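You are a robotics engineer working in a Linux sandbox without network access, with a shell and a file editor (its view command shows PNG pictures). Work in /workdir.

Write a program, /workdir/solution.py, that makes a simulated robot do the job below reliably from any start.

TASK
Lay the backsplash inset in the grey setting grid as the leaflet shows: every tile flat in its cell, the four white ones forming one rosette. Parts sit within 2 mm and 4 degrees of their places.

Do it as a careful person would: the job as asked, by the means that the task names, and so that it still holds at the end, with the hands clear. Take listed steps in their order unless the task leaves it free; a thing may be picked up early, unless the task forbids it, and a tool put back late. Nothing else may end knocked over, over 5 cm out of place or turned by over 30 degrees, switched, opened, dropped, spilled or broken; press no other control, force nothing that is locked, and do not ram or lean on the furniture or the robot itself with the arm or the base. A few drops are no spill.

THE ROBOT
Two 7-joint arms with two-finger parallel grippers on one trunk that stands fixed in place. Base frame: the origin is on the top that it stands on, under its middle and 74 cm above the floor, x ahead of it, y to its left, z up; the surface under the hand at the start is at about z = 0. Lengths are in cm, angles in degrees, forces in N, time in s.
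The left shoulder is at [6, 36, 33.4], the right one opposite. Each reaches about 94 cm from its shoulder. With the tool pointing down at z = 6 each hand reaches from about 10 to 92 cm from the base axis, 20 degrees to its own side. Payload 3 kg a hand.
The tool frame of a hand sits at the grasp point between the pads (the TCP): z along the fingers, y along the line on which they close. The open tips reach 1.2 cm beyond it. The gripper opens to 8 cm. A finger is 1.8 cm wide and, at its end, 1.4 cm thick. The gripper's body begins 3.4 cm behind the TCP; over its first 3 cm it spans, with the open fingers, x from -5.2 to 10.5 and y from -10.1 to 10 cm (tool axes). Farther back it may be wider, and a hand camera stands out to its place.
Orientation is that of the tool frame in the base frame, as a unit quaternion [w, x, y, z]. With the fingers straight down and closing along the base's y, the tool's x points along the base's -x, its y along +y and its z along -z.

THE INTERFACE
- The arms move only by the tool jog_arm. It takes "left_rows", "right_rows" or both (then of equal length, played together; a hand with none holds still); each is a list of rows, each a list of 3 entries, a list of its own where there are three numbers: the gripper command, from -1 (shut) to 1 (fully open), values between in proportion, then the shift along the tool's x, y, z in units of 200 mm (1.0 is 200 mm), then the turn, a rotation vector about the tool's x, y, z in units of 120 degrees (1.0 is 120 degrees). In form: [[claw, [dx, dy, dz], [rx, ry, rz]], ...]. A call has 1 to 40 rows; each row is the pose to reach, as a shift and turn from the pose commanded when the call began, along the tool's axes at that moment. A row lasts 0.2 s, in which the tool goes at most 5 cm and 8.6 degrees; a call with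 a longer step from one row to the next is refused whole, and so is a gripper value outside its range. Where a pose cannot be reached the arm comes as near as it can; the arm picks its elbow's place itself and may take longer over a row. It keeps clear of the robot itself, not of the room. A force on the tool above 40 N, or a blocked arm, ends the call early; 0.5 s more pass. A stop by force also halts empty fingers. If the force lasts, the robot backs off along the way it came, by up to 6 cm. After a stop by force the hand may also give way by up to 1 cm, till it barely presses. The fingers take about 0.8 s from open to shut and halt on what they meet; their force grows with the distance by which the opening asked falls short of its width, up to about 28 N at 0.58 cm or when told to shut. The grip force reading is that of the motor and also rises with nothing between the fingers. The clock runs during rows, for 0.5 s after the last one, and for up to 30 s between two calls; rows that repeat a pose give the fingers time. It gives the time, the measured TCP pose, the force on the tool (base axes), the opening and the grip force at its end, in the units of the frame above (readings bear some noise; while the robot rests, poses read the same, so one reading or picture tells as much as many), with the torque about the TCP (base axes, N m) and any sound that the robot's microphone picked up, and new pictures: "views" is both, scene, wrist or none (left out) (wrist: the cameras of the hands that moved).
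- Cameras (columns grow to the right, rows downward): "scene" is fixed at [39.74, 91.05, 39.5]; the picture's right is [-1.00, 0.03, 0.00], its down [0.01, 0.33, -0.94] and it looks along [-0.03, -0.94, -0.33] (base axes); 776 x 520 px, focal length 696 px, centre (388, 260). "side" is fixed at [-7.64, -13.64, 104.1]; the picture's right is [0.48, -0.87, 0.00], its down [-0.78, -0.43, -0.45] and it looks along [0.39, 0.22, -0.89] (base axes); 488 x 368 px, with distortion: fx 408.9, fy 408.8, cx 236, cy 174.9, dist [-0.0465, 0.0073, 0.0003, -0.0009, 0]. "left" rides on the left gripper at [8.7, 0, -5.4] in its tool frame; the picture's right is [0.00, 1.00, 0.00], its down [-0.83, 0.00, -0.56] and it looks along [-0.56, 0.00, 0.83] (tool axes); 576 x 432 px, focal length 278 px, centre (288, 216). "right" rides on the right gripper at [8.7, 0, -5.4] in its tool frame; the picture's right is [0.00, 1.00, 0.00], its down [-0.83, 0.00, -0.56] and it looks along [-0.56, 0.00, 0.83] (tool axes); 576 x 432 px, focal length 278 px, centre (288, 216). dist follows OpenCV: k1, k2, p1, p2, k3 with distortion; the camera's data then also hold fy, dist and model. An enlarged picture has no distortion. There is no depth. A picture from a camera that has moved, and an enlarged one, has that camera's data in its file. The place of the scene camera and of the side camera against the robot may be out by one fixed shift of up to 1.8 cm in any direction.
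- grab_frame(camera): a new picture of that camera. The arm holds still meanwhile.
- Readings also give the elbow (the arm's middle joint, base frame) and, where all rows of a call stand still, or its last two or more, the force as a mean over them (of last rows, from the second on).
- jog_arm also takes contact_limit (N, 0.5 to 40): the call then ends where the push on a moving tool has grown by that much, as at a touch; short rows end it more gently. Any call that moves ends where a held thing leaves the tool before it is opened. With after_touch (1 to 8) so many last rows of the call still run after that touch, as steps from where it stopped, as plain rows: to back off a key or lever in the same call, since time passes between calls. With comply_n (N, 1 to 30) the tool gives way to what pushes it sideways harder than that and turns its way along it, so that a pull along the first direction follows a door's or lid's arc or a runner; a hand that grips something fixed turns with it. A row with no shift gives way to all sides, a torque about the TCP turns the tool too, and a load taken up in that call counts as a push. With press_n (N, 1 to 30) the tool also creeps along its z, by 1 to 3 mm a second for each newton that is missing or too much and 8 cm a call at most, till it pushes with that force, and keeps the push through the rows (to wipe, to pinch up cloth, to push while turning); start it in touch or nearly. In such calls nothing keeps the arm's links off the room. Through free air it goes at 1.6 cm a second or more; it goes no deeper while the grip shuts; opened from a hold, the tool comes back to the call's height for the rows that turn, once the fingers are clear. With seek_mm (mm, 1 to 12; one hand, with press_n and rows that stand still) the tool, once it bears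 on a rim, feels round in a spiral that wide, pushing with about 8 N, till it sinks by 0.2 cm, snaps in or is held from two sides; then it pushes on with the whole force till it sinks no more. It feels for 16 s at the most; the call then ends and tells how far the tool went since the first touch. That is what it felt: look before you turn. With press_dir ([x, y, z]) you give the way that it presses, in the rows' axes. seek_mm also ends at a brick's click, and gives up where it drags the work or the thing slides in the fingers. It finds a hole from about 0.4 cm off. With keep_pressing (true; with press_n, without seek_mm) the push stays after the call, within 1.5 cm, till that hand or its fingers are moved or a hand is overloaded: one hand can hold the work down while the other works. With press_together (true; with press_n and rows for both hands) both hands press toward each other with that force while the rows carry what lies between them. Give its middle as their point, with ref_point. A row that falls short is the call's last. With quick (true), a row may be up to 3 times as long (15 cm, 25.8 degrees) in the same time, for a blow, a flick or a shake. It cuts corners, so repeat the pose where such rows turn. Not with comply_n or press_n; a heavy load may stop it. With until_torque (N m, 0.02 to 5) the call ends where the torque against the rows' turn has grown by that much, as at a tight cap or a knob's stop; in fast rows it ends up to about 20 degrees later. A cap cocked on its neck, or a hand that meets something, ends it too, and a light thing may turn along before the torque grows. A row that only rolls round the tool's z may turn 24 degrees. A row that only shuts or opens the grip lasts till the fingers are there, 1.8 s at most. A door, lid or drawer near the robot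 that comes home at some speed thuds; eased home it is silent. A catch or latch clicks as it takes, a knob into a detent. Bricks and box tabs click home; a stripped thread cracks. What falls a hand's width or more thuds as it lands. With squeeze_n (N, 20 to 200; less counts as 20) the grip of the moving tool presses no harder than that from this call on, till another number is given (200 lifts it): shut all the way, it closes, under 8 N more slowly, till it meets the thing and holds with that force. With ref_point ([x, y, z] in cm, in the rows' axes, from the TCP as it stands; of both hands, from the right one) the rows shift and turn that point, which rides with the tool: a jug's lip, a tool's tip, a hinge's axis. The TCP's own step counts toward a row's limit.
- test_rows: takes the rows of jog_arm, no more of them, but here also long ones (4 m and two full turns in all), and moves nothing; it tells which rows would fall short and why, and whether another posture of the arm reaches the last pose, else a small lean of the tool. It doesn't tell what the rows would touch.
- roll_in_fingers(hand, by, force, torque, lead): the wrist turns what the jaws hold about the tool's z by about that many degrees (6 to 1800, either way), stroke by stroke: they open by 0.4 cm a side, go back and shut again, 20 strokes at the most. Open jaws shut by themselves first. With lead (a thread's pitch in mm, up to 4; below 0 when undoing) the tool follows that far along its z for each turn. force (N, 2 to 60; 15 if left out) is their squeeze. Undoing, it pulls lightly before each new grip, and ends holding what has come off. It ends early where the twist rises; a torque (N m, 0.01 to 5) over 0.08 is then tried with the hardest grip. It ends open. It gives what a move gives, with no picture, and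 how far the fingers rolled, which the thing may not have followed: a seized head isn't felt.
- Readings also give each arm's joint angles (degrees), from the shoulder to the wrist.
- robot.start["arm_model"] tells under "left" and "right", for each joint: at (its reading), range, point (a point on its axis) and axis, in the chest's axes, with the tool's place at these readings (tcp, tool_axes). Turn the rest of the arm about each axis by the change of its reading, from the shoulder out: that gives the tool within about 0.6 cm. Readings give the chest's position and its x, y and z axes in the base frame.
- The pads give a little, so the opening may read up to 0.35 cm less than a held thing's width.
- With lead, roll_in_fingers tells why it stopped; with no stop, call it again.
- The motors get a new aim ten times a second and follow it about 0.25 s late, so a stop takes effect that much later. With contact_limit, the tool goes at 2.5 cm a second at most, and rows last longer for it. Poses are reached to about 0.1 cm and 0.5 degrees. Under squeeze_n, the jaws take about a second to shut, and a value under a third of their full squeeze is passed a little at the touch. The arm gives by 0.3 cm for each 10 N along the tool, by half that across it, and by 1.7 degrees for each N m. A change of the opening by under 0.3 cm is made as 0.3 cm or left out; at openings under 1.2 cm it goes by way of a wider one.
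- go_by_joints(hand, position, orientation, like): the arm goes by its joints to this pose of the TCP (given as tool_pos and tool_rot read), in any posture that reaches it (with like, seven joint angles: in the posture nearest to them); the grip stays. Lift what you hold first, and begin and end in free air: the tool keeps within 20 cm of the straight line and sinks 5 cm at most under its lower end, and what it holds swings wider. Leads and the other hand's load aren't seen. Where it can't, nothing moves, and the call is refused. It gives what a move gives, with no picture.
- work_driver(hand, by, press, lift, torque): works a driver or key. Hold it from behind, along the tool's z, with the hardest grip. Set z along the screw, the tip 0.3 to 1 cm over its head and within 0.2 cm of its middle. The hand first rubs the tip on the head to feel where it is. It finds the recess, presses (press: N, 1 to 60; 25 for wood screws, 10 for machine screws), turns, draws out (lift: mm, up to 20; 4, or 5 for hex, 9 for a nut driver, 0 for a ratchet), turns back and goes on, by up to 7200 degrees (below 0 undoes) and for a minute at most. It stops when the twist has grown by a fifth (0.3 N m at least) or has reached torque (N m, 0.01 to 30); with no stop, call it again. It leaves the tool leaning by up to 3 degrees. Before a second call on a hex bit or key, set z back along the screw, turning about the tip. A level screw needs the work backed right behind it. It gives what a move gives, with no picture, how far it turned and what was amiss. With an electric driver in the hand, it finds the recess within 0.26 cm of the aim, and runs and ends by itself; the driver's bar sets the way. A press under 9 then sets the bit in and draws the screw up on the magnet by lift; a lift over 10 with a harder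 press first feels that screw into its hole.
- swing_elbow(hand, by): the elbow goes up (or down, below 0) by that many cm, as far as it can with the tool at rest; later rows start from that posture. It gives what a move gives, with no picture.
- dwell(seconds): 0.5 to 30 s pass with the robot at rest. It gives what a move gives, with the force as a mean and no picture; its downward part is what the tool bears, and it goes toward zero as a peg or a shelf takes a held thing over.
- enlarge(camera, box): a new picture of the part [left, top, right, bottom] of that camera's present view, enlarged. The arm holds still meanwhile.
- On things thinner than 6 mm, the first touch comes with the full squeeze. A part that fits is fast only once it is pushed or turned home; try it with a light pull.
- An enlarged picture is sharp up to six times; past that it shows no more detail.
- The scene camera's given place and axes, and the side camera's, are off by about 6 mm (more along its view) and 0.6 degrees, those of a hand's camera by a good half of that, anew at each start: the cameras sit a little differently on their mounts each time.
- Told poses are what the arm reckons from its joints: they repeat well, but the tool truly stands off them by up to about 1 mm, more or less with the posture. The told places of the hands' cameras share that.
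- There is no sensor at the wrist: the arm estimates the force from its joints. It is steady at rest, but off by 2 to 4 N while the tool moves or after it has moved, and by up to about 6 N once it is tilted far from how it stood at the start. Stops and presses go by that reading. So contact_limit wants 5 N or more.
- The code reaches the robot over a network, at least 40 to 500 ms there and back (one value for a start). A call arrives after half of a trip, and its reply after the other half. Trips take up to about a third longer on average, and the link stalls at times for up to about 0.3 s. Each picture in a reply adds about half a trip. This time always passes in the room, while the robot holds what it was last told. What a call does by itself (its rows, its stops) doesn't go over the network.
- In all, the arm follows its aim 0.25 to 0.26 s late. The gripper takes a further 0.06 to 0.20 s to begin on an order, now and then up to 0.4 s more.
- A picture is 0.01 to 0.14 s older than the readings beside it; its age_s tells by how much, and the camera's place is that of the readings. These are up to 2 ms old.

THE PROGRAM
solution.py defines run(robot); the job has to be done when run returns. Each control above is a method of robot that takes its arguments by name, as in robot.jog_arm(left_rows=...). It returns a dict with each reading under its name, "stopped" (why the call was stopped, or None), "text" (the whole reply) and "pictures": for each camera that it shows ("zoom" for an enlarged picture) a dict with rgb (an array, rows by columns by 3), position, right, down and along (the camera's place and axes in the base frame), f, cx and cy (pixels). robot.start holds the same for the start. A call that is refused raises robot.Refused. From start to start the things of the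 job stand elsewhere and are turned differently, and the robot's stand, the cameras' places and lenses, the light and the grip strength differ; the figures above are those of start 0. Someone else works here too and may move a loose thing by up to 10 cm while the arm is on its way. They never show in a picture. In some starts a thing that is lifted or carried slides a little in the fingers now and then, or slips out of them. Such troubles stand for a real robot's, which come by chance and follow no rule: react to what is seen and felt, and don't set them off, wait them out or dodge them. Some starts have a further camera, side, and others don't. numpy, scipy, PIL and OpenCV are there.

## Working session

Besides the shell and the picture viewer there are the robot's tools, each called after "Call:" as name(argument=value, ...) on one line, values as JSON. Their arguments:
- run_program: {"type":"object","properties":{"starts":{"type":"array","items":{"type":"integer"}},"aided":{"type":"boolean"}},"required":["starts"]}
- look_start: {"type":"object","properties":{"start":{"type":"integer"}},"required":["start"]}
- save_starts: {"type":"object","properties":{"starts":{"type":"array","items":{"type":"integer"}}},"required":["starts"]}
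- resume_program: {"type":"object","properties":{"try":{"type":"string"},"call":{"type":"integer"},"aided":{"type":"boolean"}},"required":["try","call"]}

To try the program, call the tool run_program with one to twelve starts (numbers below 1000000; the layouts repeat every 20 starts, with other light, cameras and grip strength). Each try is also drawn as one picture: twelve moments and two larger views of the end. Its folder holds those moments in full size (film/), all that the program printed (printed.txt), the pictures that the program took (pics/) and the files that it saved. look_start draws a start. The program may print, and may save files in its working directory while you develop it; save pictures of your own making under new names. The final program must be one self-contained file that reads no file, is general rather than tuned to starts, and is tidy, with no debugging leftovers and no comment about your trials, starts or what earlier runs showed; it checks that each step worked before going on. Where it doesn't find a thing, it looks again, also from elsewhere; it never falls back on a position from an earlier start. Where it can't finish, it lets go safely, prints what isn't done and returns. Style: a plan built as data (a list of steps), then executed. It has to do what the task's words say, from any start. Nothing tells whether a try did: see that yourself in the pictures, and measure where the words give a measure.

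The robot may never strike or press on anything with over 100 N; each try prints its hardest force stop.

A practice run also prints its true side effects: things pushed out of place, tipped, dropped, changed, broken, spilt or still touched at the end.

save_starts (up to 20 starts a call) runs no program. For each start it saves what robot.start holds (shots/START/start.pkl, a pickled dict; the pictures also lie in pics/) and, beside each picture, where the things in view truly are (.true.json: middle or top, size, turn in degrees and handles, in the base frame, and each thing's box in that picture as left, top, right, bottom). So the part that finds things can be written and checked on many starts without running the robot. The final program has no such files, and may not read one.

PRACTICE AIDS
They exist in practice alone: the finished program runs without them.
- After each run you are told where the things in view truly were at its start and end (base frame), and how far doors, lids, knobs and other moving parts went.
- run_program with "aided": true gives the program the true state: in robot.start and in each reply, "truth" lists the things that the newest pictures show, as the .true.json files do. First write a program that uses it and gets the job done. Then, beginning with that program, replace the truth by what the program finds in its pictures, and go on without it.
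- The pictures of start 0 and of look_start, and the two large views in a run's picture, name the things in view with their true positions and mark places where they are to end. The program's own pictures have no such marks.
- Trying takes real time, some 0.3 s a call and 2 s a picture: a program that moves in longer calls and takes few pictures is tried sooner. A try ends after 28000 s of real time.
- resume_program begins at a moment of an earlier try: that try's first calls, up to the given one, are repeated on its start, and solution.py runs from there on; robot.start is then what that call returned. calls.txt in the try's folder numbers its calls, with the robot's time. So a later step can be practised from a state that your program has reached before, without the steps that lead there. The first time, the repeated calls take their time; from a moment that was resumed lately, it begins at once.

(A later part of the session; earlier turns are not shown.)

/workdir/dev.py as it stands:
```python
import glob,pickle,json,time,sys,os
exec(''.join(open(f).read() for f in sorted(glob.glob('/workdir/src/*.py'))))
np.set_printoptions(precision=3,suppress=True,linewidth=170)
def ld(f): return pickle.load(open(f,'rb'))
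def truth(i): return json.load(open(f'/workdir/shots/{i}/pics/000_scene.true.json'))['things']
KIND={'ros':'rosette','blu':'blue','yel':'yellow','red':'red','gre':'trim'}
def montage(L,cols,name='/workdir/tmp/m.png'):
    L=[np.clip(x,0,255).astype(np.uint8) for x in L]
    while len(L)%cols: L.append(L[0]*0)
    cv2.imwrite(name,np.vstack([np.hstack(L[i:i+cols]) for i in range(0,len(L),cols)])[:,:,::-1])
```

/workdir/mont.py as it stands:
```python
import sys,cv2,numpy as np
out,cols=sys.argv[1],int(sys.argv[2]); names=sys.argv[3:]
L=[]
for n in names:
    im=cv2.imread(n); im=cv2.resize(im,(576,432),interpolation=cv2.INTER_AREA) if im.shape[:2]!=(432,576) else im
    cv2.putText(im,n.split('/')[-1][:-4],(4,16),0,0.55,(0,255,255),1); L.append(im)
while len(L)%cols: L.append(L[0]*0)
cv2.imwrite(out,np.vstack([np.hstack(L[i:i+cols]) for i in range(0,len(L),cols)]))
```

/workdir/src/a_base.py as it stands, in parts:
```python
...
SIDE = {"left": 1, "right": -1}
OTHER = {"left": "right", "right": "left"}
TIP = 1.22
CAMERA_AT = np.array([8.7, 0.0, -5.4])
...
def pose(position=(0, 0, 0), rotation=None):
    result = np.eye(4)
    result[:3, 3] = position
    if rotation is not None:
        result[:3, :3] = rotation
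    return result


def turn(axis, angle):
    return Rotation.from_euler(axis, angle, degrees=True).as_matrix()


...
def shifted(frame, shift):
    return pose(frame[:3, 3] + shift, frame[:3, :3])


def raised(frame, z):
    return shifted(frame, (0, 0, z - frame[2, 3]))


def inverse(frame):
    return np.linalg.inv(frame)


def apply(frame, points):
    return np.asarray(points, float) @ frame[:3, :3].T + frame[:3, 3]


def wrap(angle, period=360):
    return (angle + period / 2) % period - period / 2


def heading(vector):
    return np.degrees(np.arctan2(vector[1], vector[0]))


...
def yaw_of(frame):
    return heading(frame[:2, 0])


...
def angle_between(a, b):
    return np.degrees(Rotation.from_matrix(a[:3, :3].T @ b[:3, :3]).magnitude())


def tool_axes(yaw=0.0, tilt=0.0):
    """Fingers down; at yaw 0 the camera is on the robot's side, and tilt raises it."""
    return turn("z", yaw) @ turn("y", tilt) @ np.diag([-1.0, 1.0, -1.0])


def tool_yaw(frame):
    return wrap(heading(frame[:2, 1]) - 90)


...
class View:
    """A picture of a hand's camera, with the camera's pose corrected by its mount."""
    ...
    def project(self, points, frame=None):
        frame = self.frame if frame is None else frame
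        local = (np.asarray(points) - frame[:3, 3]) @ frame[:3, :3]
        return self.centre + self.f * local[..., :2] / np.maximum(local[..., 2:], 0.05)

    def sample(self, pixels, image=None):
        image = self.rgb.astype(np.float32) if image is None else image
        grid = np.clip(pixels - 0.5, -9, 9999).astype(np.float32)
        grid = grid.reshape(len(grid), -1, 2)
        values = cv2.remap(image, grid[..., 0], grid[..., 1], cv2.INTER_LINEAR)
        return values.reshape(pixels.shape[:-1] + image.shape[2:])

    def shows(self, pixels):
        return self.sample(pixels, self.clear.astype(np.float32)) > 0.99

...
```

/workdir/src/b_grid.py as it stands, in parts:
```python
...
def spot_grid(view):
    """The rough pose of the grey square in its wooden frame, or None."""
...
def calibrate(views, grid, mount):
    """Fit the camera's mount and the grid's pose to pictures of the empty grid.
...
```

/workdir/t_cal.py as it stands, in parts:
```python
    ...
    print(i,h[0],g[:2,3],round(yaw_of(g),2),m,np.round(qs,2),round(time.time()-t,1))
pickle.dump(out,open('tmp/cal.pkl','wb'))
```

```bash
cd /workdir && ls runs/002_start1 runs/004_start4 runs/006_start4 | head -120; cat runs/004_start4/printed.txt | cut -c1-220 | tail -40
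```

```text
runs/002_start1:
pics

runs/004_start4:
a0.pkl
a0.png
a1.pkl
a1.png
a2.pkl
a2.png
b0.pkl
b0.png
b1.pkl
b1.png
b2.pkl
b2.png
b3.pkl
b3.png
b4.pkl
b4.png
c0.pkl
c0.png
c1.pkl
c1.png
c2.pkl
c2.png
calls.txt
d0.pkl
d0.png
d1.pkl
d1.png
e0.pkl
e0.png
e1.pkl
e1.png
f0.pkl
f0.png
film
film.png
pics
printed.txt
solution.py

runs/006_start4:
calls.txt
film
film.png
h0.pkl
h0.png
h1.pkl
h1.png
h2.pkl
h2.png
h3.pkl
h3.png
h4.pkl
h4.png
h5.pkl
h5.png
pics
printed.txt
s0.pkl
s0.png
solution.py
right cmd [30.  2. 28.] err [ 0.01  0.02 -0.05] [-0.   -0.11 -0.  ] F [-1.1, -1.6, 1.9] open 7.99 0.0 q [51.5, -13.1, 6.1, 141.4, 1.6, 51.6, 56.5] t 3.0
right cmd [30.   3.5  8. ] err [-0.04 -0.03 -0.08] [ 0.03 -0.03  0.11] F [-1.3, -0.5, 2.4] open 7.99 0.1 q [48.8, 23.4, 1.9, 127.8, 30.5, 56.0, 27.3] t 5.0
right cmd [32.   3.5 14. ] err [-0.05 -0.01  0.02] [-0.   -0.17 -0.  ] F [-0.8, 1.0, 0.2] open 7.99 0.0 q [47.5, 17.2, 0.9, 125.8, 27.4, 63.7, 30.3] t 7.0
right cmd [26.   3.5  5. ] err [-0.03  0.01  0.02] [-0.11  0.11 -0.23] F [-0.4, -2.6, -0.1] open 7.99 0.1 q [68.9, 18.5, -4.6, 146.9, 6.0, 14.9, 59.0] t 8.7
right cmd [ 22. -11.   4.] err [-0.08  0.07 -0.02] [ 0.11  0.11 -0.23] F [-0.2, 1.4, 0.7] open 7.99 0.1 q [58.4, 9.5, 1.8, 171.4, 9.3, -1.0, 51.0] t 10.9
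right cmd [ 22. -11.   8.] err [-0.01 -0.01 -0.04] [-0.11  0.11 -0.11] F [-1.3, -0.6, 0.8] open 7.99 0.1 q [65.6, -2.6, -8.9, 173.6, -2.2, 9.0, 59.0] t 12.2
right cmd [ 36. -21.   8.] err [-0.04 -0.04 -0.03] [ 0.    0.23 -0.23] F [-1.9, 1.3, 0.6] open 7.99 0.0 q [50.6, 1.8, -23.0, 167.0, 4.0, 11.6, 23.8] t 14.2
right cmd [ 38. -12.   6.] err [ 0.01 -0.04  0.  ] [-0.16 -0.   -0.16] F [0.3, -1.0, 1.0] open 7.99 0.0 q [66.9, 14.4, -24.6, 154.1, 24.9, 14.1, 108.9] t 17.6
right cmd [ 30. -18.   8.] err [-0.04  0.02  0.02] [ 0.23 -0.34  0.11] F [0.1, -2.3, 0.2] open 7.99 0.0 q [56.1, -2.5, -21.0, 173.4, -5.9, 8.6, 40.8] t 21.0
right cmd [ 30.  -19.    2.5] err [-0.02 -0.01 -0.04] [-0.11 -0.23  0.11] F [0.1, 0.7, 2.4] open 0.0 30.5 q [35.8, 14.5, 9.1, 169.0, 35.5, -4.2, 9.1] t 23.0
right cmd [ 30.  -19.    2.2] err [-0.02 -0.02 -0.02] [-0.11 -0.23  0.11] F [-1.7, -1.0, 1.7] open 0.0 30.4 q [34.6, 15.5, 10.2, 168.8, 35.4, -5.0, 9.0] t 24.2
STOP stopped in row 12 (right hand): the force on the tool changed by as much as was asked; the commanded pose now lies on the row's line, as far along as the tool got
right cmd [ 30.   -18.95   1.22] err [0. 0. 0.] [0. 0. 0.] F [-0.7, -0.7, 1.8] open 0.0 31.1 q [31.7, 18.4, 12.7, 167.9, 34.8, -7.2, 9.0] t 27.3
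TOUCH 30 -19 [30.0, -18.95, 1.22] [-0.6, -0.6, 1.9]
right cmd [ 30.  -19.    3.2] err [-0.09 -0.08  0.04] [ 0.   -0.23  0.  ] F [-1.6, -1.5, 0.1] open 0.0 30.9 q [39.2, 12.2, 6.0, 169.8, 35.7, -2.4, 9.3] t 29.2
right cmd [ 30. -19.   5.] err [-0.06  0.01  0.06] [-0.11 -0.23  0.11] F [-1.3, -1.8, 0.1] open 0.0 30.5 q [54.2, 6.7, -10.1, 171.6, 28.9, 2.0, 15.2] t 30.0
right cmd [29.  1.  5.] err [-0.1  -0.04 -0.01] [-0.34 -0.23  0.11] F [-2.8, -2.1, 0.2] open 0.0 30.4 q [77.7, 18.7, -15.7, 147.8, 18.4, 15.1, 44.9] t 32.0
right cmd [29.   1.   3.5] err [-0.04 -0.04 -0.03] [-0.11 -0.23  0.11] F [-1.0, -1.5, 3.6] open 0.0 30.9 q [75.4, 21.4, -13.0, 147.0, 20.7, 12.9, 42.9] t 33.0
STOP stopped in row 7 (right hand): the force on the tool changed by as much as was asked; the commanded pose now lies on the row's line, as far along as the tool got
right cmd [29.    0.93  3.17] err [0. 0. 0.] [0. 0. 0.] F [-1.8, -1.2, 1.6] open 0.0 30.5 q [74.9, 22.0, -12.5, 146.9, 21.1, 12.5, 42.6] t 35.0
TOUCH 29 1 [29.0, 0.94, 3.17] [-1.7, -1.5, 1.8]
right cmd [29.   1.   4.5] err [-0.03  0.   -0.02] [-0.11 -0.23  0.11] F [-1.7, -0.5, 0.7] open 0.0 30.6 q [76.6, 19.6, -14.5, 147.5, 19.3, 14.2, 44.1] t 37.0
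right cmd [29.   3.6  3.5] err [-0.04 -0.03 -0.01] [-0.11 -0.23  0.11] F [0.5, -1.0, 1.9] open 0.0 30.5 q [76.9, 23.3, -13.4, 143.0, 19.6, 15.2, 45.5] t 38.0
STOP stopped in row 8 (right hand): the force on the tool changed by as much as was asked; the commanded pose now lies on the row's line, as far along as the tool got
right cmd [28.93  3.66  3.17] err [0. 0. 0.] [0. 0. 0.] F [0.3, -1.3, 0.9] open 0.0 29.7 q [76.5, 24.0, -12.9, 142.7, 20.0, 14.8, 45.3] t 40.1
TOUCH 29 3.6 [28.93, 3.67, 3.17] [0.3, -1.2, 0.9]
right cmd [29.   3.6  4.5] err [-0.02 -0.07 -0.06] [-0.11 -0.23  0.11] F [-1.3, -0.7, -1.4] open 0.0 29.9 q [77.7, 21.7, -14.5, 143.6, 18.5, 16.2, 46.3] t 42.1
right cmd [29.  -7.2  3.5] err [ 0.03 -0.03  0.05] [ 0.   -0.23  0.11] F [-2.2, 0.4, 0.2] open 0.0 30.9 q [66.4, 15.9, -9.4, 158.6, 23.0, 6.1, 34.4] t 43.7
STOP stopped in row 8 (right hand): the force on the tool changed by as much as was asked; the commanded pose now lies on the row's line, as far along as the tool got
right cmd [29.04 -7.25  3.03] err [0. 0. 0.] [0. 0. 0.] F [-1.3, -1.1, 0.3] open 0.0 30.9 q [65.2, 17.0, -8.0, 158.2, 23.9, 5.4, 33.7] t 45.9
TOUCH 29 -7.2 [29.04, -7.25, 3.02] [-1.1, -0.7, -0.3]
right cmd [29.  -7.2  4.5] err [-0.02  0.    0.01] [-0.11 -0.23  0.11] F [-2.3, 0.3, 0.5] open 0.0 30.3 q [69.2, 13.7, -12.5, 159.3, 20.8, 7.8, 36.3] t 47.9
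right cmd [28.  2. 25.] err [0.   0.   0.02] [-0.23 -0.23  0.11] F [-0.7, -1.1, 0.6] open 0.0 30.3 q [78.7, -12.7, -18.8, 145.2, -5.9, 47.0, 64.3] t 50.1
```

```bash
cd /workdir && python mont.py tmp/m.png 3 runs/004_start4/b0.png runs/004_start4/b1.png runs/004_start4/b2.png runs/004_start4/b3.png runs/004_start4/b4.png runs/004_start4/c1.png runs/004_start4/d0.png runs/004_start4/d1.png runs/004_start4/e0.png
```

```text
(no output)
```

View /workdir/tmp/m.png

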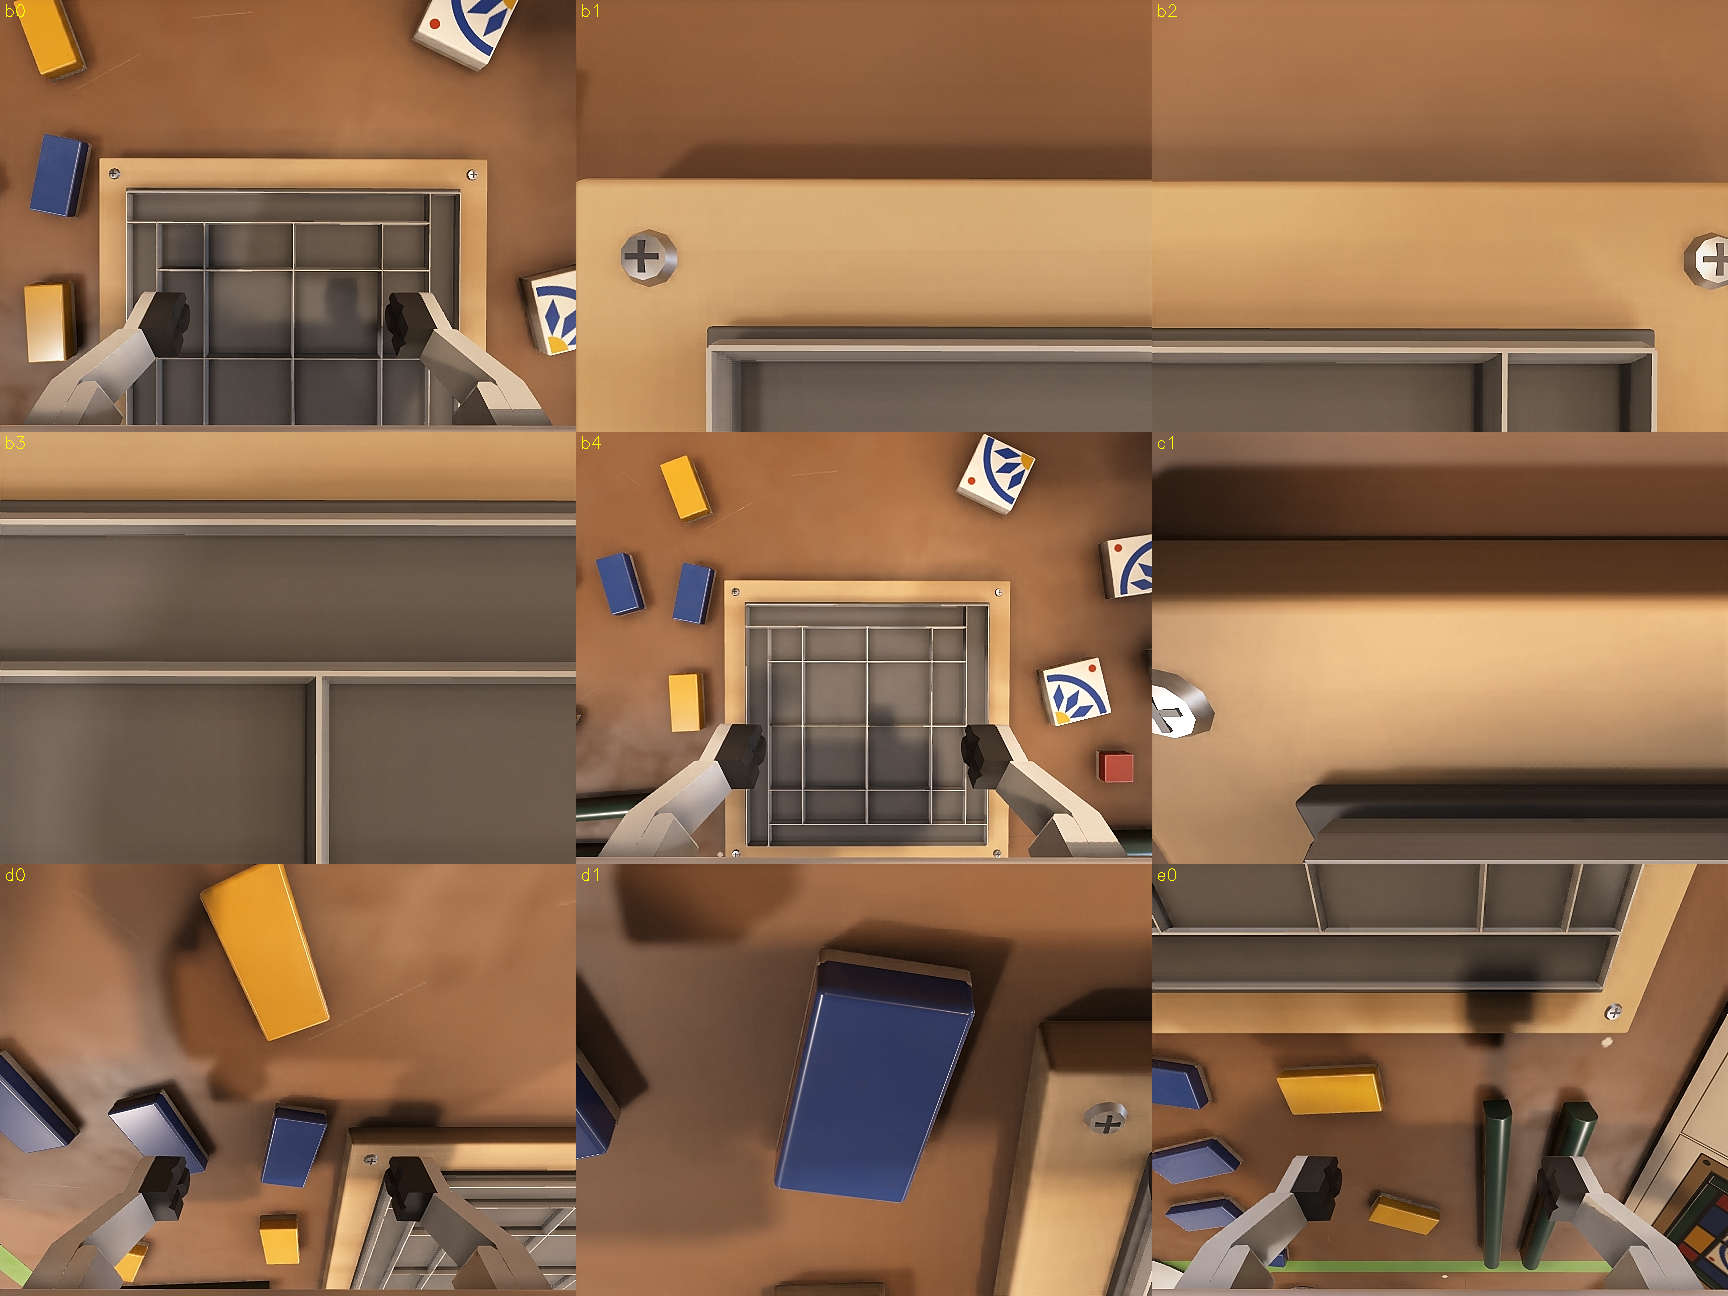

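```bash
cd /workdir && cat > t_col.py <<'EOF'
exec(open('dev.py').read())
cal=ld('tmp/cal.pkl')
print(truth(0)[0])
img=np.full((800,900,3),255,np.uint8)
COL={'blue':(0,0,255),'yellow':(220,180,0),'red':(255,0,0),'trim':(0,140,0),'table':(160,160,160),'wood':(255,150,255),'floor':(0,0,0)}
def plot(c,k,r=2):
    u=np.log((c[1]+8)/(c[0]+8)); v=np.log((c[2]+8)/(c[0]+8))
    cv2.circle(img,(int(560+u*400),int(330-v*230)),r,COL[k],-1)
todo=[]
for i in range(20):
  for h in ('right','left'):
    g,m=cal[i,h]
    for n in ('top','side','base','trim'):
        v=View(ld(f'data/{i}/{h}_{n}.pkl'),8,m)
        T=truth(i)
        P=np.array([t['middle'] if 'middle' in t else t['top'] for t in T])
        for k in range(60):
            p=np.array([np.random.uniform(12,44),np.random.uniform(-30,38),0])
            if np.abs(p[:2]-g[:2,3]).max()<13 or np.linalg.norm(P[:,:2]-p[:2],axis=1).min()<4: continue
            px=v.project(p[None])
            if v.shows(px)[0]: plot(v.sample(px)[0],'table',1)
        for k,q in (('wood',(10.8,0,1.2)),('wood',(-10.8,0,1.2)),('floor',(2.5,2.5,1.5))):
            px=v.project(apply(g,[q]))
            if v.shows(px)[0]: todo.append((v.sample(px)[0],k))
        for t,p in zip(T,P):
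            k=KIND[t['name'][:3]]
            if k=='rosette': continue
            px=v.project(np.array([[p[0],p[1],1.0+0.3*(k=='trim')]]))
            if v.shows(px)[0]: todo.append((v.sample(px)[0],k))
for c,k in todo: plot(c,k)
for u in np.arange(-1.4,0.9,0.2): cv2.putText(img,'%.1f'%u,(int(560+u*400)-10,790),0,0.4,(0,0,0)); cv2.line(img,(int(560+u*400),0),(int(560+u*400),780),(230,230,230))
for w in np.arange(-2,1.5,0.2): cv2.putText(img,'%.1f'%w,(0,int(330-w*230)),0,0.4,(0,0,0))
montage([img],1)
EOF
python t_col.py
```

```text
{'name': 'rosette tile', 'centre': [13.4, 12.2, 0.5], 'size': [4.8, 4.8, 1.0], 'yaw': 34.0, 'tilt': 0, 'foot_top_z': [0.0, 1.0], 'box': [543, 320, 598, 350]}Traceback (most recent call last):
  File "/workdir/t_col.py", line 16, in <module>
    P=np.array([t['middle'] if 'middle' in t else t['top'] for t in T])
                                                  ~^^^^^^^
KeyError: 'top'
```

View /workdir/tmp/m.png

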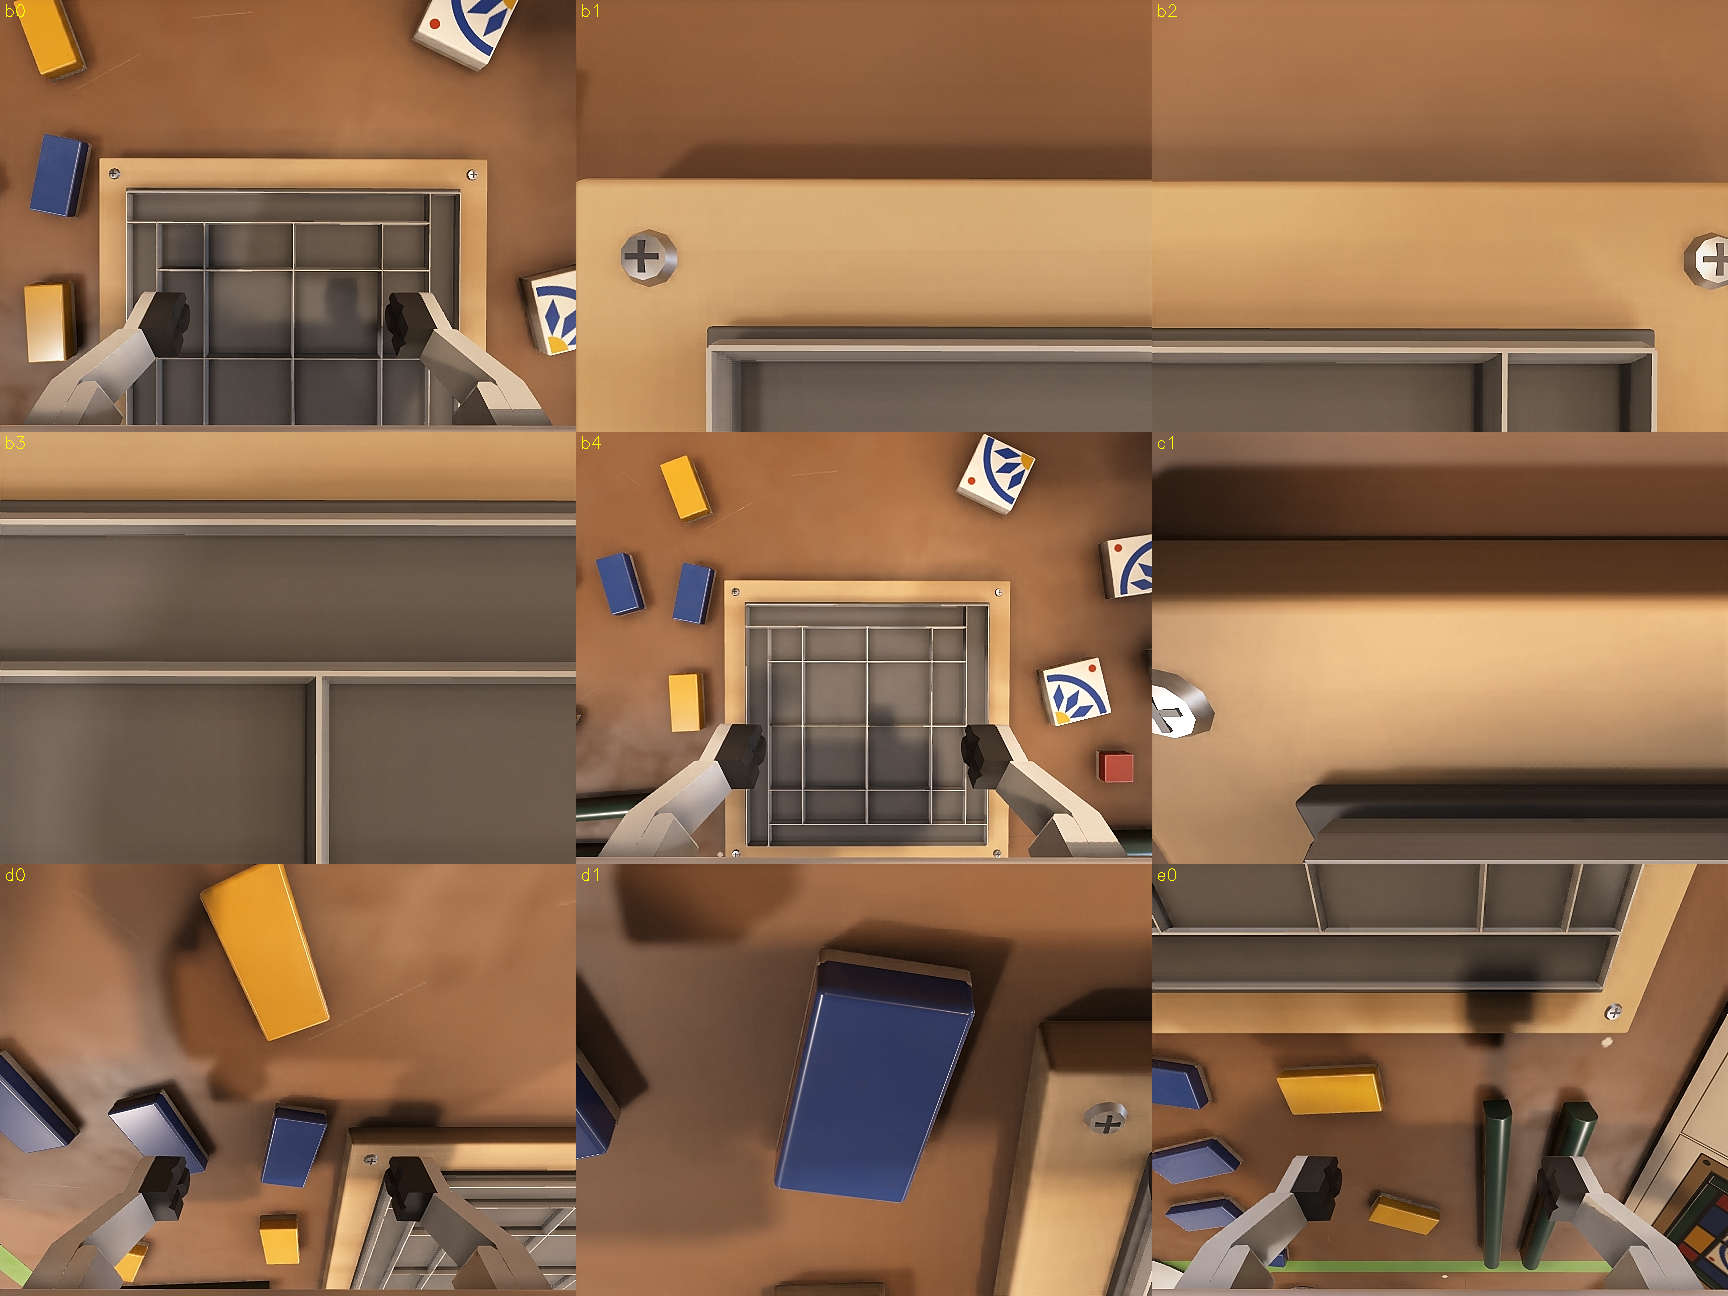

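```bash
cd /workdir && sed -i "s/t\['middle'\] if 'middle' in t else t\['top'\]/t['centre']/; /^print(truth/d" t_col.py && python t_col.py && echo ok
```

```text
ok
```

View /workdir/tmp/m.png

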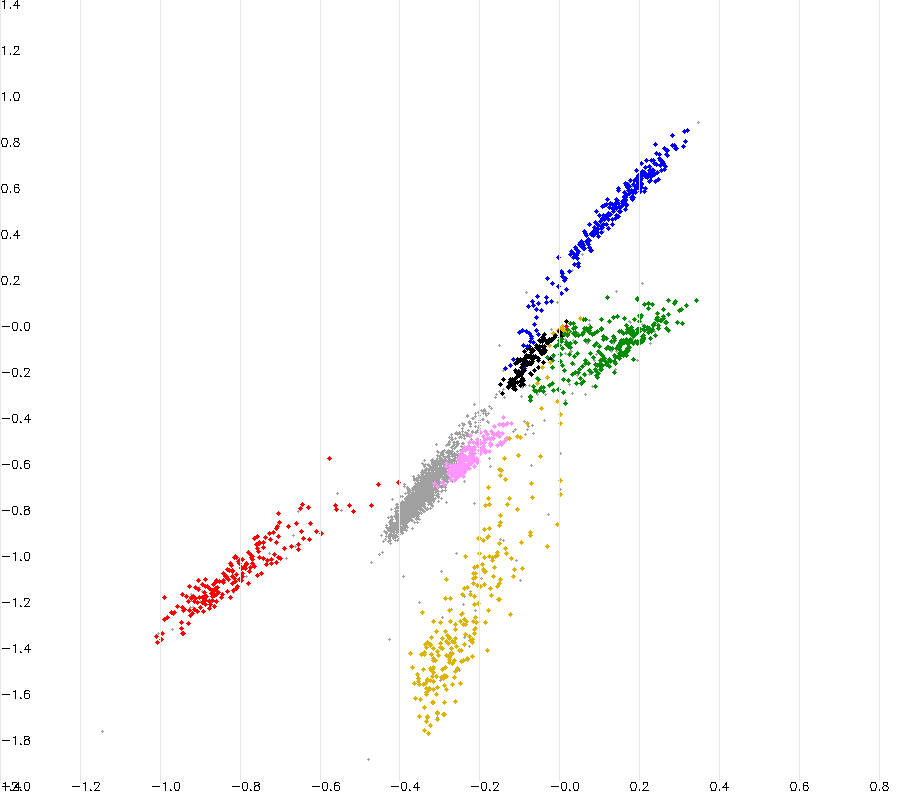

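```bash
cd /workdir && python - <<'EOF'
exec(open('dev.py').read())
s=ld('shots/0/start.pkl')
print([k for k in s])
for h in ('right','left'):
    m=s['arm_model'][h]
    print(h, json.dumps(m))
for i in range(20):
    s=ld(f'shots/{i}/start.pkl'); print(i,s['chest position'],np.round(s['arm_model']['right']['joints'][0]['point'],2) if 'joints' in s['arm_model']['right'] else '',s['left_tool_pos'],s['right_tool_pos'])
EOF
```

```text
['stopped', 'text', 't', 'left_tool_pos', 'left_tool_rot', 'left_ft_force', 'left_torque', 'left_opening', 'left_gripper_force', 'left_joint angles', 'left_elbow', 'right_tool_pos', 'right_tool_rot', 'right_ft_force', 'right_torque', 'right_opening', 'right_gripper_force', 'right_joint angles', 'right_elbow', 'chest position', 'chest axes', 'pictures', 'arm_model']
right {"at": [-1.11, -13.43, 24.06, 135.02, 6.47, 57.47, 18.91], "range": [[-164.0, 164.0], [-99.0, 99.0], [-164.0, 164.0], [6.0, 174.0], [-164.0, 164.0], [-33.0, 179.0], [-209.0, 119.0]], "point": [[6.0, -36.0, 0.0], [6.0, -36.0, 0.0], [-1.34, -35.86, 30.74], [6.05, -32.64, 32.49], [40.55, -19.86, 18.74], [40.55, -19.86, 18.74], [48.87, -17.01, 8.04]], "axis": [[0.0, 0.0, 1.0], [0.0194, 0.9998, 0.0], [-0.2323, 0.0045, 0.9726], [-0.3788, 0.9206, -0.0947], [0.7976, 0.2728, -0.538], [-0.3235, 0.9462, 0.0002], [-0.0003, 0.0001, -1.0]], "slides": [false, false, false, false, false, false, false], "tcp": [48.87, -17.01, -1.96], "tool_axes": [[-1.0, 0.0007, 0.0003], [0.0007, 1.0, 0.0001], [-0.0003, 0.0001, -1.0]]}
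left {"at": [-2.53, 0.56, 0.94, 129.44, -0.03, 50.0, -1.55], "range": [[-164.0, 164.0], [-99.0, 99.0], [-164.0, 164.0], [6.0, 174.0], [-164.0, 164.0], [-33.0, 179.0], [-209.0, 119.0]], "point": [[6.0, 36.0, 0.0], [6.0, 36.0, 0.0], [6.31, 36.01, 31.6], [14.55, 36.24, 31.52], [49.26, 37.2, 13.16], [49.26, 37.2, 13.16], [58.06, 37.44, 2.46]], "axis": [[0.0, 0.0, -1.0], [-0.0441, 0.999, 0.0], [-0.0097, -0.0004, -1.0], [-0.0277, 0.9996, -0.0002], [-0.7658, -0.0211, 0.6427], [-0.0273, 0.9996, 0.0002], [-0.0002, -0.0002, 1.0]], "slides": [false, false, false, false, false, false, false], "tcp": [58.06, 37.45, -7.54], "tool_axes": [[-1.0, -0.0003, -0.0002], [-0.0003, 1.0, 0.0002], [0.0002, 0.0002, -1.0]]}
0 [-0.01, -0.02, 33.41]  [58.04, 37.47, 25.86] [48.88, -16.98, 31.42]
1 [0.01, -0.0, 33.39]  [51.87, 42.67, 25.44] [58.35, -16.66, 34.82]
2 [0.0, 0.01, 33.38]  [48.42, 28.86, 30.58] [58.66, -19.84, 28.16]
3 [-0.0, 0.02, 33.4]  [55.61, 30.41, 25.7] [55.08, -8.59, 26.3]
4 [0.0, 0.0, 33.41]  [53.11, 41.14, 30.43] [54.01, -4.96, 27.82]
5 [-0.0, -0.0, 33.4]  [47.28, 40.7, 28.39] [63.91, -12.59, 34.66]
6 [-0.0, -0.02, 33.4]  [51.09, 40.65, 34.38] [60.47, -17.89, 27.13]
7 [-0.0, 0.01, 33.38]  [48.48, 36.08, 31.64] [55.78, -4.74, 34.89]
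8 [0.0, 0.01, 33.41]  [53.12, 37.94, 32.36] [58.73, -6.36, 31.02]
9 [0.0, 0.0, 33.4]  [50.4, 44.35, 25.64] [59.25, -8.27, 33.91]
10 [-0.01, -0.0, 33.4]  [56.38, 33.01, 32.9] [64.13, -10.19, 28.56]
11 [0.01, -0.0, 33.4]  [56.37, 36.72, 32.7] [51.92, -12.44, 24.18]
12 [0.01, -0.01, 33.41]  [59.3, 31.59, 24.75] [53.39, -11.74, 32.81]
13 [0.01, 0.0, 33.39]  [52.19, 43.56, 33.81] [66.82, -17.76, 32.2]
14 [-0.01, -0.01, 33.41]  [53.44, 40.72, 30.45] [51.03, -10.16, 25.59]
15 [-0.01, -0.01, 33.4]  [52.74, 32.97, 32.98] [48.26, -4.42, 24.56]
16 [0.01, 0.01, 33.4]  [52.48, 42.0, 24.24] [54.27, -12.39, 29.51]
17 [-0.01, -0.02, 33.39]  [57.95, 37.43, 26.56] [55.01, -10.36, 28.87]
18 [0.01, -0.0, 33.41]  [48.27, 29.24, 30.96] [50.46, -11.59, 34.23]
19 [0.02, 0.0, 33.41]  [44.55, 33.9, 30.99] [54.29, -9.7, 34.15]
```

```bash
cd /workdir && cat > src/e_arm.py <<'EOF'

# ---------------------------------------------------------------- one arm

class Trouble(Exception):
    """A step that did not work as planned."""


def wrist_twist(hand, tool):
    """How far this pose turns the wrist from the middle of its range."""
    middle = heading(tool[:2, 3] - BASE[hand]) - 45 * SIDE[hand]
    return wrap(tool_yaw(tool) - middle)


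def between(hand, start, end, step):
    """Poses on the straight way from start to end, turning the way round that the wrist allows."""
    swing = wrap(heading(end[:2, 3] - BASE[hand]) - heading(start[:2, 3] - BASE[hand]))
    spin = wrist_twist(hand, end) - wrist_twist(hand, start) + swing
    if abs(wrap(spin)) < 20:
        spin = wrap(spin)
    lean = Rotation.from_matrix(start[:3, :3].T @ turn("z", -spin) @ end[:3, :3]).as_rotvec()
    shift = end[:3, 3] - start[:3, 3]
    angle = abs(spin) + np.degrees(np.linalg.norm(lean))
    count = int(np.ceil(max(np.linalg.norm(shift) / step - 1e-6, angle / min(2.5 * step + 1, 8), 1)))
    return [pose(start[:3, 3] + shift * k, turn("z", spin * k) @ start[:3, :3] @ Rotation.from_rotvec(lean * k).as_matrix())
            for k in np.arange(1, count + 1) / count]


class Arm:
    """One arm with its gripper and camera."""

    def __init__(self, robot, hand):
        self.robot, self.hand = robot, hand
        self.reading = robot.start
        self.aim = self.tool
        self.grip = 8.0
        self.mount = np.zeros(6)

    def read(self, name):
        return self.reading[f"{self.hand}_{name}"]

    @property
    def tool(self):
        return pose(self.read("tool_pos"), Rotation.from_quat(np.roll(self.read("tool_rot"), -1)).as_matrix())

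    def path(self, goals, step=4.0):
        goals = [self.aim] + list(goals)
        return [p for start, end in zip(goals, goals[1:]) for p in between(self.hand, start, end, step)]

    def rows(self, poses):
        moves = [inverse(self.aim) @ p for p in poses]
        return {f"{self.hand}_rows": [[self.grip / 4 - 1, (move[:3, 3] / 20).tolist(),
                                       (Rotation.from_matrix(move[:3, :3]).as_rotvec(degrees=True) / 120).tolist()]
                                      for move in moves]}

    def reaches(self, goals):
        """Whether the arm can follow the straight ways through these poses."""
        poses = self.path(goals)
        keep = np.unique(np.round(np.linspace(len(poses) - 1, 0, 40)).astype(int))
        try:
            return "fall short" not in self.robot.test_rows(**self.rows([poses[i] for i in keep]))["text"]
        except self.robot.Refused:
            return False

    def play(self, poses, **options):
        """Send the poses as rows.  Returns why the arm stopped early, if it did."""
        for first in range(0, len(poses), 40):
            chunk = poses[first:first + 40]
            self.reading = self.robot.jog_arm(**self.rows(chunk), **options)
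            if self.reading["stopped"]:
                self.aim = pose(self.tool[:3, 3], min([self.aim] + chunk, key=lambda p: np.linalg.norm(
                    p[:3, 3] - self.tool[:3, 3]) + 0.1 * angle_between(p, self.tool))[:3, :3])
                return self.reading["stopped"]
            self.aim = chunk[-1]
        return None

    def move(self, *goals, step=4.0):
        stopped = self.play(self.path(goals, step))
        if np.linalg.norm(self.tool[:3, 3] - self.aim[:3, 3]) > 1 or angle_between(self.tool, self.aim) > 4:
            stopped = stopped or "it fell short of its aim"
        if stopped:
            raise Trouble(f"the {self.hand} arm stopped: {stopped}")

    def settle(self, goal, step=0.5):
        """Go on to the goal, making up for what the arm missed its last aim by."""
        miss = self.tool[:3, 3] - self.aim[:3, 3]
        twist = wrap(tool_yaw(self.tool) - tool_yaw(self.aim))
        self.move(pose(goal[:3, 3] - miss, turn("z", -twist) @ goal[:3, :3]), step=step)

    def feel(self, goal, limit=6, step=0.15):
        """Creep toward the goal.  Returns whether the tool met something on the way."""
        return bool(self.play(self.path([goal], step), contact_limit=limit))

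    def set_grip(self, opening):
        self.grip = opening
        self.play([self.aim] * 3)

    def look(self, box=None):
        if box is None:
            self.reading = self.robot.grab_frame(camera=self.hand)
            picture = self.reading["pictures"][self.hand]
        else:
            picture = self.robot.enlarge(camera=self.hand, box=box)["pictures"]["zoom"]
        return View(picture, self.read("opening"), self.mount)
EOF
sed -i 's/^TIP = 1.22/BASE = {"left": np.array([6.0, 36.0]), "right": np.array([6.0, -36.0])}\nTIP = 1.22/' src/a_base.py
cat > exp1.py <<'EOF'

import pickle
def sv(name,v,**kw):
    pic=dict(rgb=v.rgb,f=v.f,cx=v.centre[0],cy=v.centre[1],position=v.told[:3,3],right=v.told[:3,0],down=v.told[:3,1],along=v.told[:3,2],opening=v.opening,**kw)
    pickle.dump(pic,open(name+'.pkl','wb')); cv2.imwrite(name+'.png',v.rgb[:,:,::-1])
def eye_at(C,yaw,tilt):
    R=tool_axes(yaw,tilt); return pose(np.array(C)-R@CAMERA_AT,R)
def zoombox(v,P,k):
    u,w=v.project(np.array(P,float)); a,b=288/k,216/k
    u=np.clip(u,a,576-a); w=np.clip(w,b,432-b)
    return [int(u-a),int(w-b),int(u+a),int(w+b)]
def run(robot):
    np.set_printoptions(precision=3,suppress=True,linewidth=170)
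    T=robot.start['truth']
    A={h:Arm(robot,h) for h in SIDE}
    for a in A.values(): a.move(shifted(a.aim,(-2,0,6)))
    for h,kinds in (('right',('ros','red','gre')),('left',('blu','yel'))):
        a=A[h]; sg=-SIDE[h]
        A[OTHER[h]].move(pose((44,45*sg,48),tool_axes()))
        a.move(eye_at((32,3,34),0,28)); vs=[a.look()]
        if h=='right':
            g=spot_grid(vs[0]); g,a.mount,q=calibrate(vs,g,a.mount)
            for yaw,d,z,tilt in ((0,-6,20,20),(0,-10,13,0),(90,-10,13,0),(90,-5,21,22),(180,-7,19,0)):
                a.move(eye_at(g[:3,3]+turn('z',yaw*sg)@(d,0,z),yaw*sg,tilt)); vs.append(a.look())
            g,a.mount,q=calibrate(vs,g,a.mount)
        else:
            g=spot_grid(vs[0]); g,a.mount,q=calibrate(vs,g,a.mount)
            for yaw,d,z,tilt in ((0,-6,20,20),(0,-10,13,0),(90,-10,13,0),(90,-5,21,22),(180,-7,19,0)):
                a.move(eye_at(g[:3,3]+turn('z',yaw*sg)@(d,0,z),yaw*sg,tilt)); vs.append(a.look())
            g,a.mount,q=calibrate(vs,g,a.mount)
        print(h,g[:2,3],yaw_of(g),a.mount,q)
        for k in kinds:
            c=[t for t in T if t['name'][:3]==k and t['centre'][0]<44 and (t['centre'][1]*sg>0)]
            t=max(c,key=lambda t:min(np.linalg.norm(np.array(t['centre'][:2])-BASE[OTHER[h]]),28)+0.1*t['centre'][0])
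            print(t)
            P=np.array(t['centre']); y=t['yaw']
            if k=='gre': y=wrap(y,180)%180
            elif k in('ros','red'): y=wrap(y,90)
            else: y=wrap(y,180)
            a.move(raised(a.aim,16))
            a.move(eye_at(P+(0,0,24),0,34)); v=a.look(); sv(k+'_nadir',v,mount=a.mount,t=t)
            sv(k+'_nadirz',a.look(zoombox(v,P,4 if k!='gre' else 1.7)),mount=a.mount,t=t)
            w={'ros':4.8,'gre':1.4}.get(k,2.4)
            zg=TIP+(0.6 if k=='gre' else 0.5)
            G=pose((P[0],P[1],zg),tool_axes(y))
            a.grip=w+1.6
            a.move(raised(G,16),raised(G,7)); sv(k+'_pre',a.look(),mount=a.mount,t=t)
            a.move(raised(G,3.5),step=2); a.settle(G); sv(k+'_open',a.look(),mount=a.mount,t=t)
            a.set_grip(0); print('grip',a.read('opening'),a.read('gripper_force'),a.tool[:3,3]-G[:3,3],a.read('ft_force'))
            v=a.look(); sv(k+'_shut',v,mount=a.mount,t=t); sv(k+'_shutz',a.look(zoombox(v,P,2)),mount=a.mount,t=t)
            a.move(raised(G,6),step=2); sv(k+'_lift',a.look(),mount=a.mount,t=t)
            print('lift',a.read('opening'),a.read('gripper_force'))
            a.move(pose((g[0,3]-2.5,g[1,3],5.5),tool_axes(0))); sv(k+'_over',a.look(),mount=a.mount,t=t)
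            a.move(raised(G,6)); a.move(shifted(G,(0,0,0.3)),step=1); a.set_grip(w+0.8); sv(k+'_rel',a.look(),mount=a.mount,t=t)
            print('rel',a.read('opening'))
        a.move(raised(a.aim,20)); a.move(pose((33,3,30),tool_axes()))
EOF
cat src/*.py exp1.py > solution.py
```

```text
(no output)
```

Call:
run_program(starts=[0], aided=true)

```text
start 0: the program crashed; ended at 7 s after 5 calls; force stops 0; side effects: none; picture: runs/010_start0/film.png
truly, at the start (base frame, cm): rosette tile middle [13.4, 12.2, 0.5], turned 34.0 degrees; blue border tile middle [21.7, -12.2, 0.5], turned -1.0 degrees; yellow border tile middle [12.0, -11.2, 0.5], turned 27.0 degrees; red corner tile middle [17.1, 38.7, 0.5], turned -94.0 degrees; green pencil trim middle [42.8, 31.3, 0.8], turned -91.0 degrees; rosette tile middle [10.8, 23.6, 0.5], turned -86.0 degrees; blue border tile middle [24.4, -23.9, 0.5], turned -23.0 degrees; yellow border tile middle [14.8, -26.0, 0.5], turned 19.0 degrees; red corner tile middle [20.8, 23.6, 0.5], turned -77.0 degrees; green pencil trim middle [52.5, 23.7, 0.8], turned -67.0 degrees; rosette tile middle [29.6, 22.3, 0.5], turned 157.0 degrees; blue border tile middle [33.3, -18.1, 0.5], turned -1.0 degrees; yellow border tile middle [29.0, -12.0, 0.5], turned 13.0 degrees; red corner tile middle [38.4, 30.1, 0.5], turned -67.0 degrees; green pencil trim middle [40.8, -20.5, 0.8], turned -89.0 degrees; rosette tile middle [22.7, 30.6, 0.5], turned -106.0 degrees
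truly, at the end (base frame, cm): rosette tile middle [13.4, 12.2, 0.5], turned 34.0 degrees; blue border tile middle [21.7, -12.2, 0.5], turned -1.0 degrees; yellow border tile middle [12.0, -11.2, 0.5], turned 27.0 degrees; red corner tile middle [17.1, 38.7, 0.5], turned -94.0 degrees; green pencil trim middle [42.8, 31.3, 0.8], turned -91.0 degrees; rosette tile middle [10.8, 23.6, 0.5], turned -86.0 degrees; blue border tile middle [24.4, -23.9, 0.5], turned -23.0 degrees; yellow border tile middle [14.8, -26.0, 0.5], turned 19.0 degrees; red corner tile middle [20.8, 23.6, 0.5], turned -77.0 degrees; green pencil trim middle [52.5, 23.7, 0.8], turned -67.0 degrees; rosette tile middle [29.6, 22.3, 0.5], turned 157.0 degrees; blue border tile middle [33.3, -18.1, 0.5], turned -1.0 degrees; yellow border tile middle [29.0, -12.0, 0.5], turned 13.0 degrees; red corner tile middle [38.4, 30.1, 0.5], turned -67.0 degrees; green pencil trim middle [40.8, -20.5, 0.8], turned -89.0 degrees; rosette tile middle [22.7, 30.6, 0.5], turned -106.0 degrees
Traceback (most recent call last):
  File "solution.py", line 454, in run
    a.move(eye_at((32,3,34),0,28)); vs=[a.look()]
                                        ~~~~~~^^
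  File "solution.py", line 434, in look
    return View(picture, self.read("opening"), self.mount)
                         ~~~~~~~~~^^^^^^^^^^^
  File "solution.py", line 370, in read
    return self.reading[f"{self.hand}_{name}"]
           ~~~~~~~~~~~~^^^^^^^^^^^^^^^^^^^^^^^
KeyError: 'right_opening'
```

```bash
cd /workdir && python - <<'EOF'
s=open('src/e_arm.py').read()
s=s.replace('''            self.reading = self.robot.grab_frame(camera=self.hand)
            picture = self.reading["pictures"][self.hand]
''','''            picture = self.robot.grab_frame(camera=self.hand)["pictures"][self.hand]
''')
open('src/e_arm.py','w').write(s)
EOF
cat src/*.py exp1.py > solution.py
```

```text
(no output)
```

Call:
run_program(starts=[0], aided=true)

```text
start 0: the program crashed; ended at 60 s after 50 calls; force stops 0; side effects: none; picture: runs/011_start0/film.png
truly, at the start (base frame, cm): rosette tile middle [13.4, 12.2, 0.5], turned 34.0 degrees; blue border tile middle [21.7, -12.2, 0.5], turned -1.0 degrees; yellow border tile middle [12.0, -11.2, 0.5], turned 27.0 degrees; red corner tile middle [17.1, 38.7, 0.5], turned -94.0 degrees; green pencil trim middle [42.8, 31.3, 0.8], turned -91.0 degrees; rosette tile middle [10.8, 23.6, 0.5], turned -86.0 degrees; blue border tile middle [24.4, -23.9, 0.5], turned -23.0 degrees; yellow border tile middle [14.8, -26.0, 0.5], turned 19.0 degrees; red corner tile middle [20.8, 23.6, 0.5], turned -77.0 degrees; green pencil trim middle [52.5, 23.7, 0.8], turned -67.0 degrees; rosette tile middle [29.6, 22.3, 0.5], turned 157.0 degrees; blue border tile middle [33.3, -18.1, 0.5], turned -1.0 degrees; yellow border tile middle [29.0, -12.0, 0.5], turned 13.0 degrees; red corner tile middle [38.4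, 30.1, 0.5], turned -67.0 degrees; green pencil trim middle [40.8, -20.5, 0.8], turned -89.0 degrees; rosette tile middle [22.7, 30.6, 0.5], turned -106.0 degrees
truly, at the end (base frame, cm): rosette tile middle [13.4, 12.2, 0.5], turned 34.0 degrees; blue border tile middle [21.7, -12.2, 0.5], turned -1.0 degrees; yellow border tile middle [12.0, -11.2, 0.5], turned 27.0 degrees; red corner tile middle [17.1, 38.7, 0.5], turned -94.0 degrees; green pencil trim middle [42.8, 31.3, 0.8], turned -91.0 degrees; rosette tile middle [10.8, 23.6, 0.5], turned -86.0 degrees; blue border tile middle [24.4, -23.9, 0.5], turned -23.0 degrees; yellow border tile middle [14.8, -26.0, 0.5], turned 19.0 degrees; red corner tile middle [20.8, 23.6, 0.5], turned -77.0 degrees; green pencil trim middle [52.5, 23.7, 0.8], turned -67.0 degrees; rosette tile middle [29.6, 22.3, 0.5], turned 157.0 degrees; blue border tile middle [33.3, -18.1, 0.5], turned -1.0 degrees; yellow border tile middle [29.0, -12.0, 0.5], turned 13.0 degrees; red corner tile middle [38.8, 23.4, 0.5], turned -67.0 degrees; green pencil trim middle [40.8, -20.5, 0.8], turned -89.0 degrees; rosette tile middle [22.7, 30.6, 0.5], turned -106.0 degrees
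right [34.151  3.76 ] -0.1241753139341442 [ 0.374  0.193 -0.153 -0.2    0.148  0.024] 0.9134157944814463
{'name': 'rosette tile', 'centre': [29.6, 22.3, 0.5], 'size': [4.8, 4.8, 1.0], 'yaw': 157.0, 'tilt': 0, 'foot_top_z': [0.0, 1.0]}
grip 4.68 28.0 [ 0.03 -0.02 -0.01] [0.0, -1.6, 0.7]
lift 4.68 27.7
rel 5.59
{'name': 'red corner tile', 'centre': [38.4, 30.1, 0.5], 'size': [2.4, 2.4, 1.0], 'yaw': -67.0, 'tilt': 0, 'foot_top_z': [0.0, 1.0]}
grip 0.0 21.9 [ 0.07  0.01 -0.07] [0.4, -0.6, 1.7]
lift 0.0 22.3
Traceback (most recent call last):
  File "solution.py", line 486, in run
    a.move(pose((g[0,3]-2.5,g[1,3],5.5),tool_axes(0))); sv(k+'_over',a.look(),mount=a.mount,t=t)
    ~~~~~~^^^^^^^^^^^^^^^^^^^^^^^^^^^^^^^^^^^^^^^^^^^^
  File "solution.py", line 412, in move
    raise Trouble(f"the {self.hand} arm stopped: {stopped}")
<run_path>.Trouble: the right arm stopped: it fell short of its aim
```

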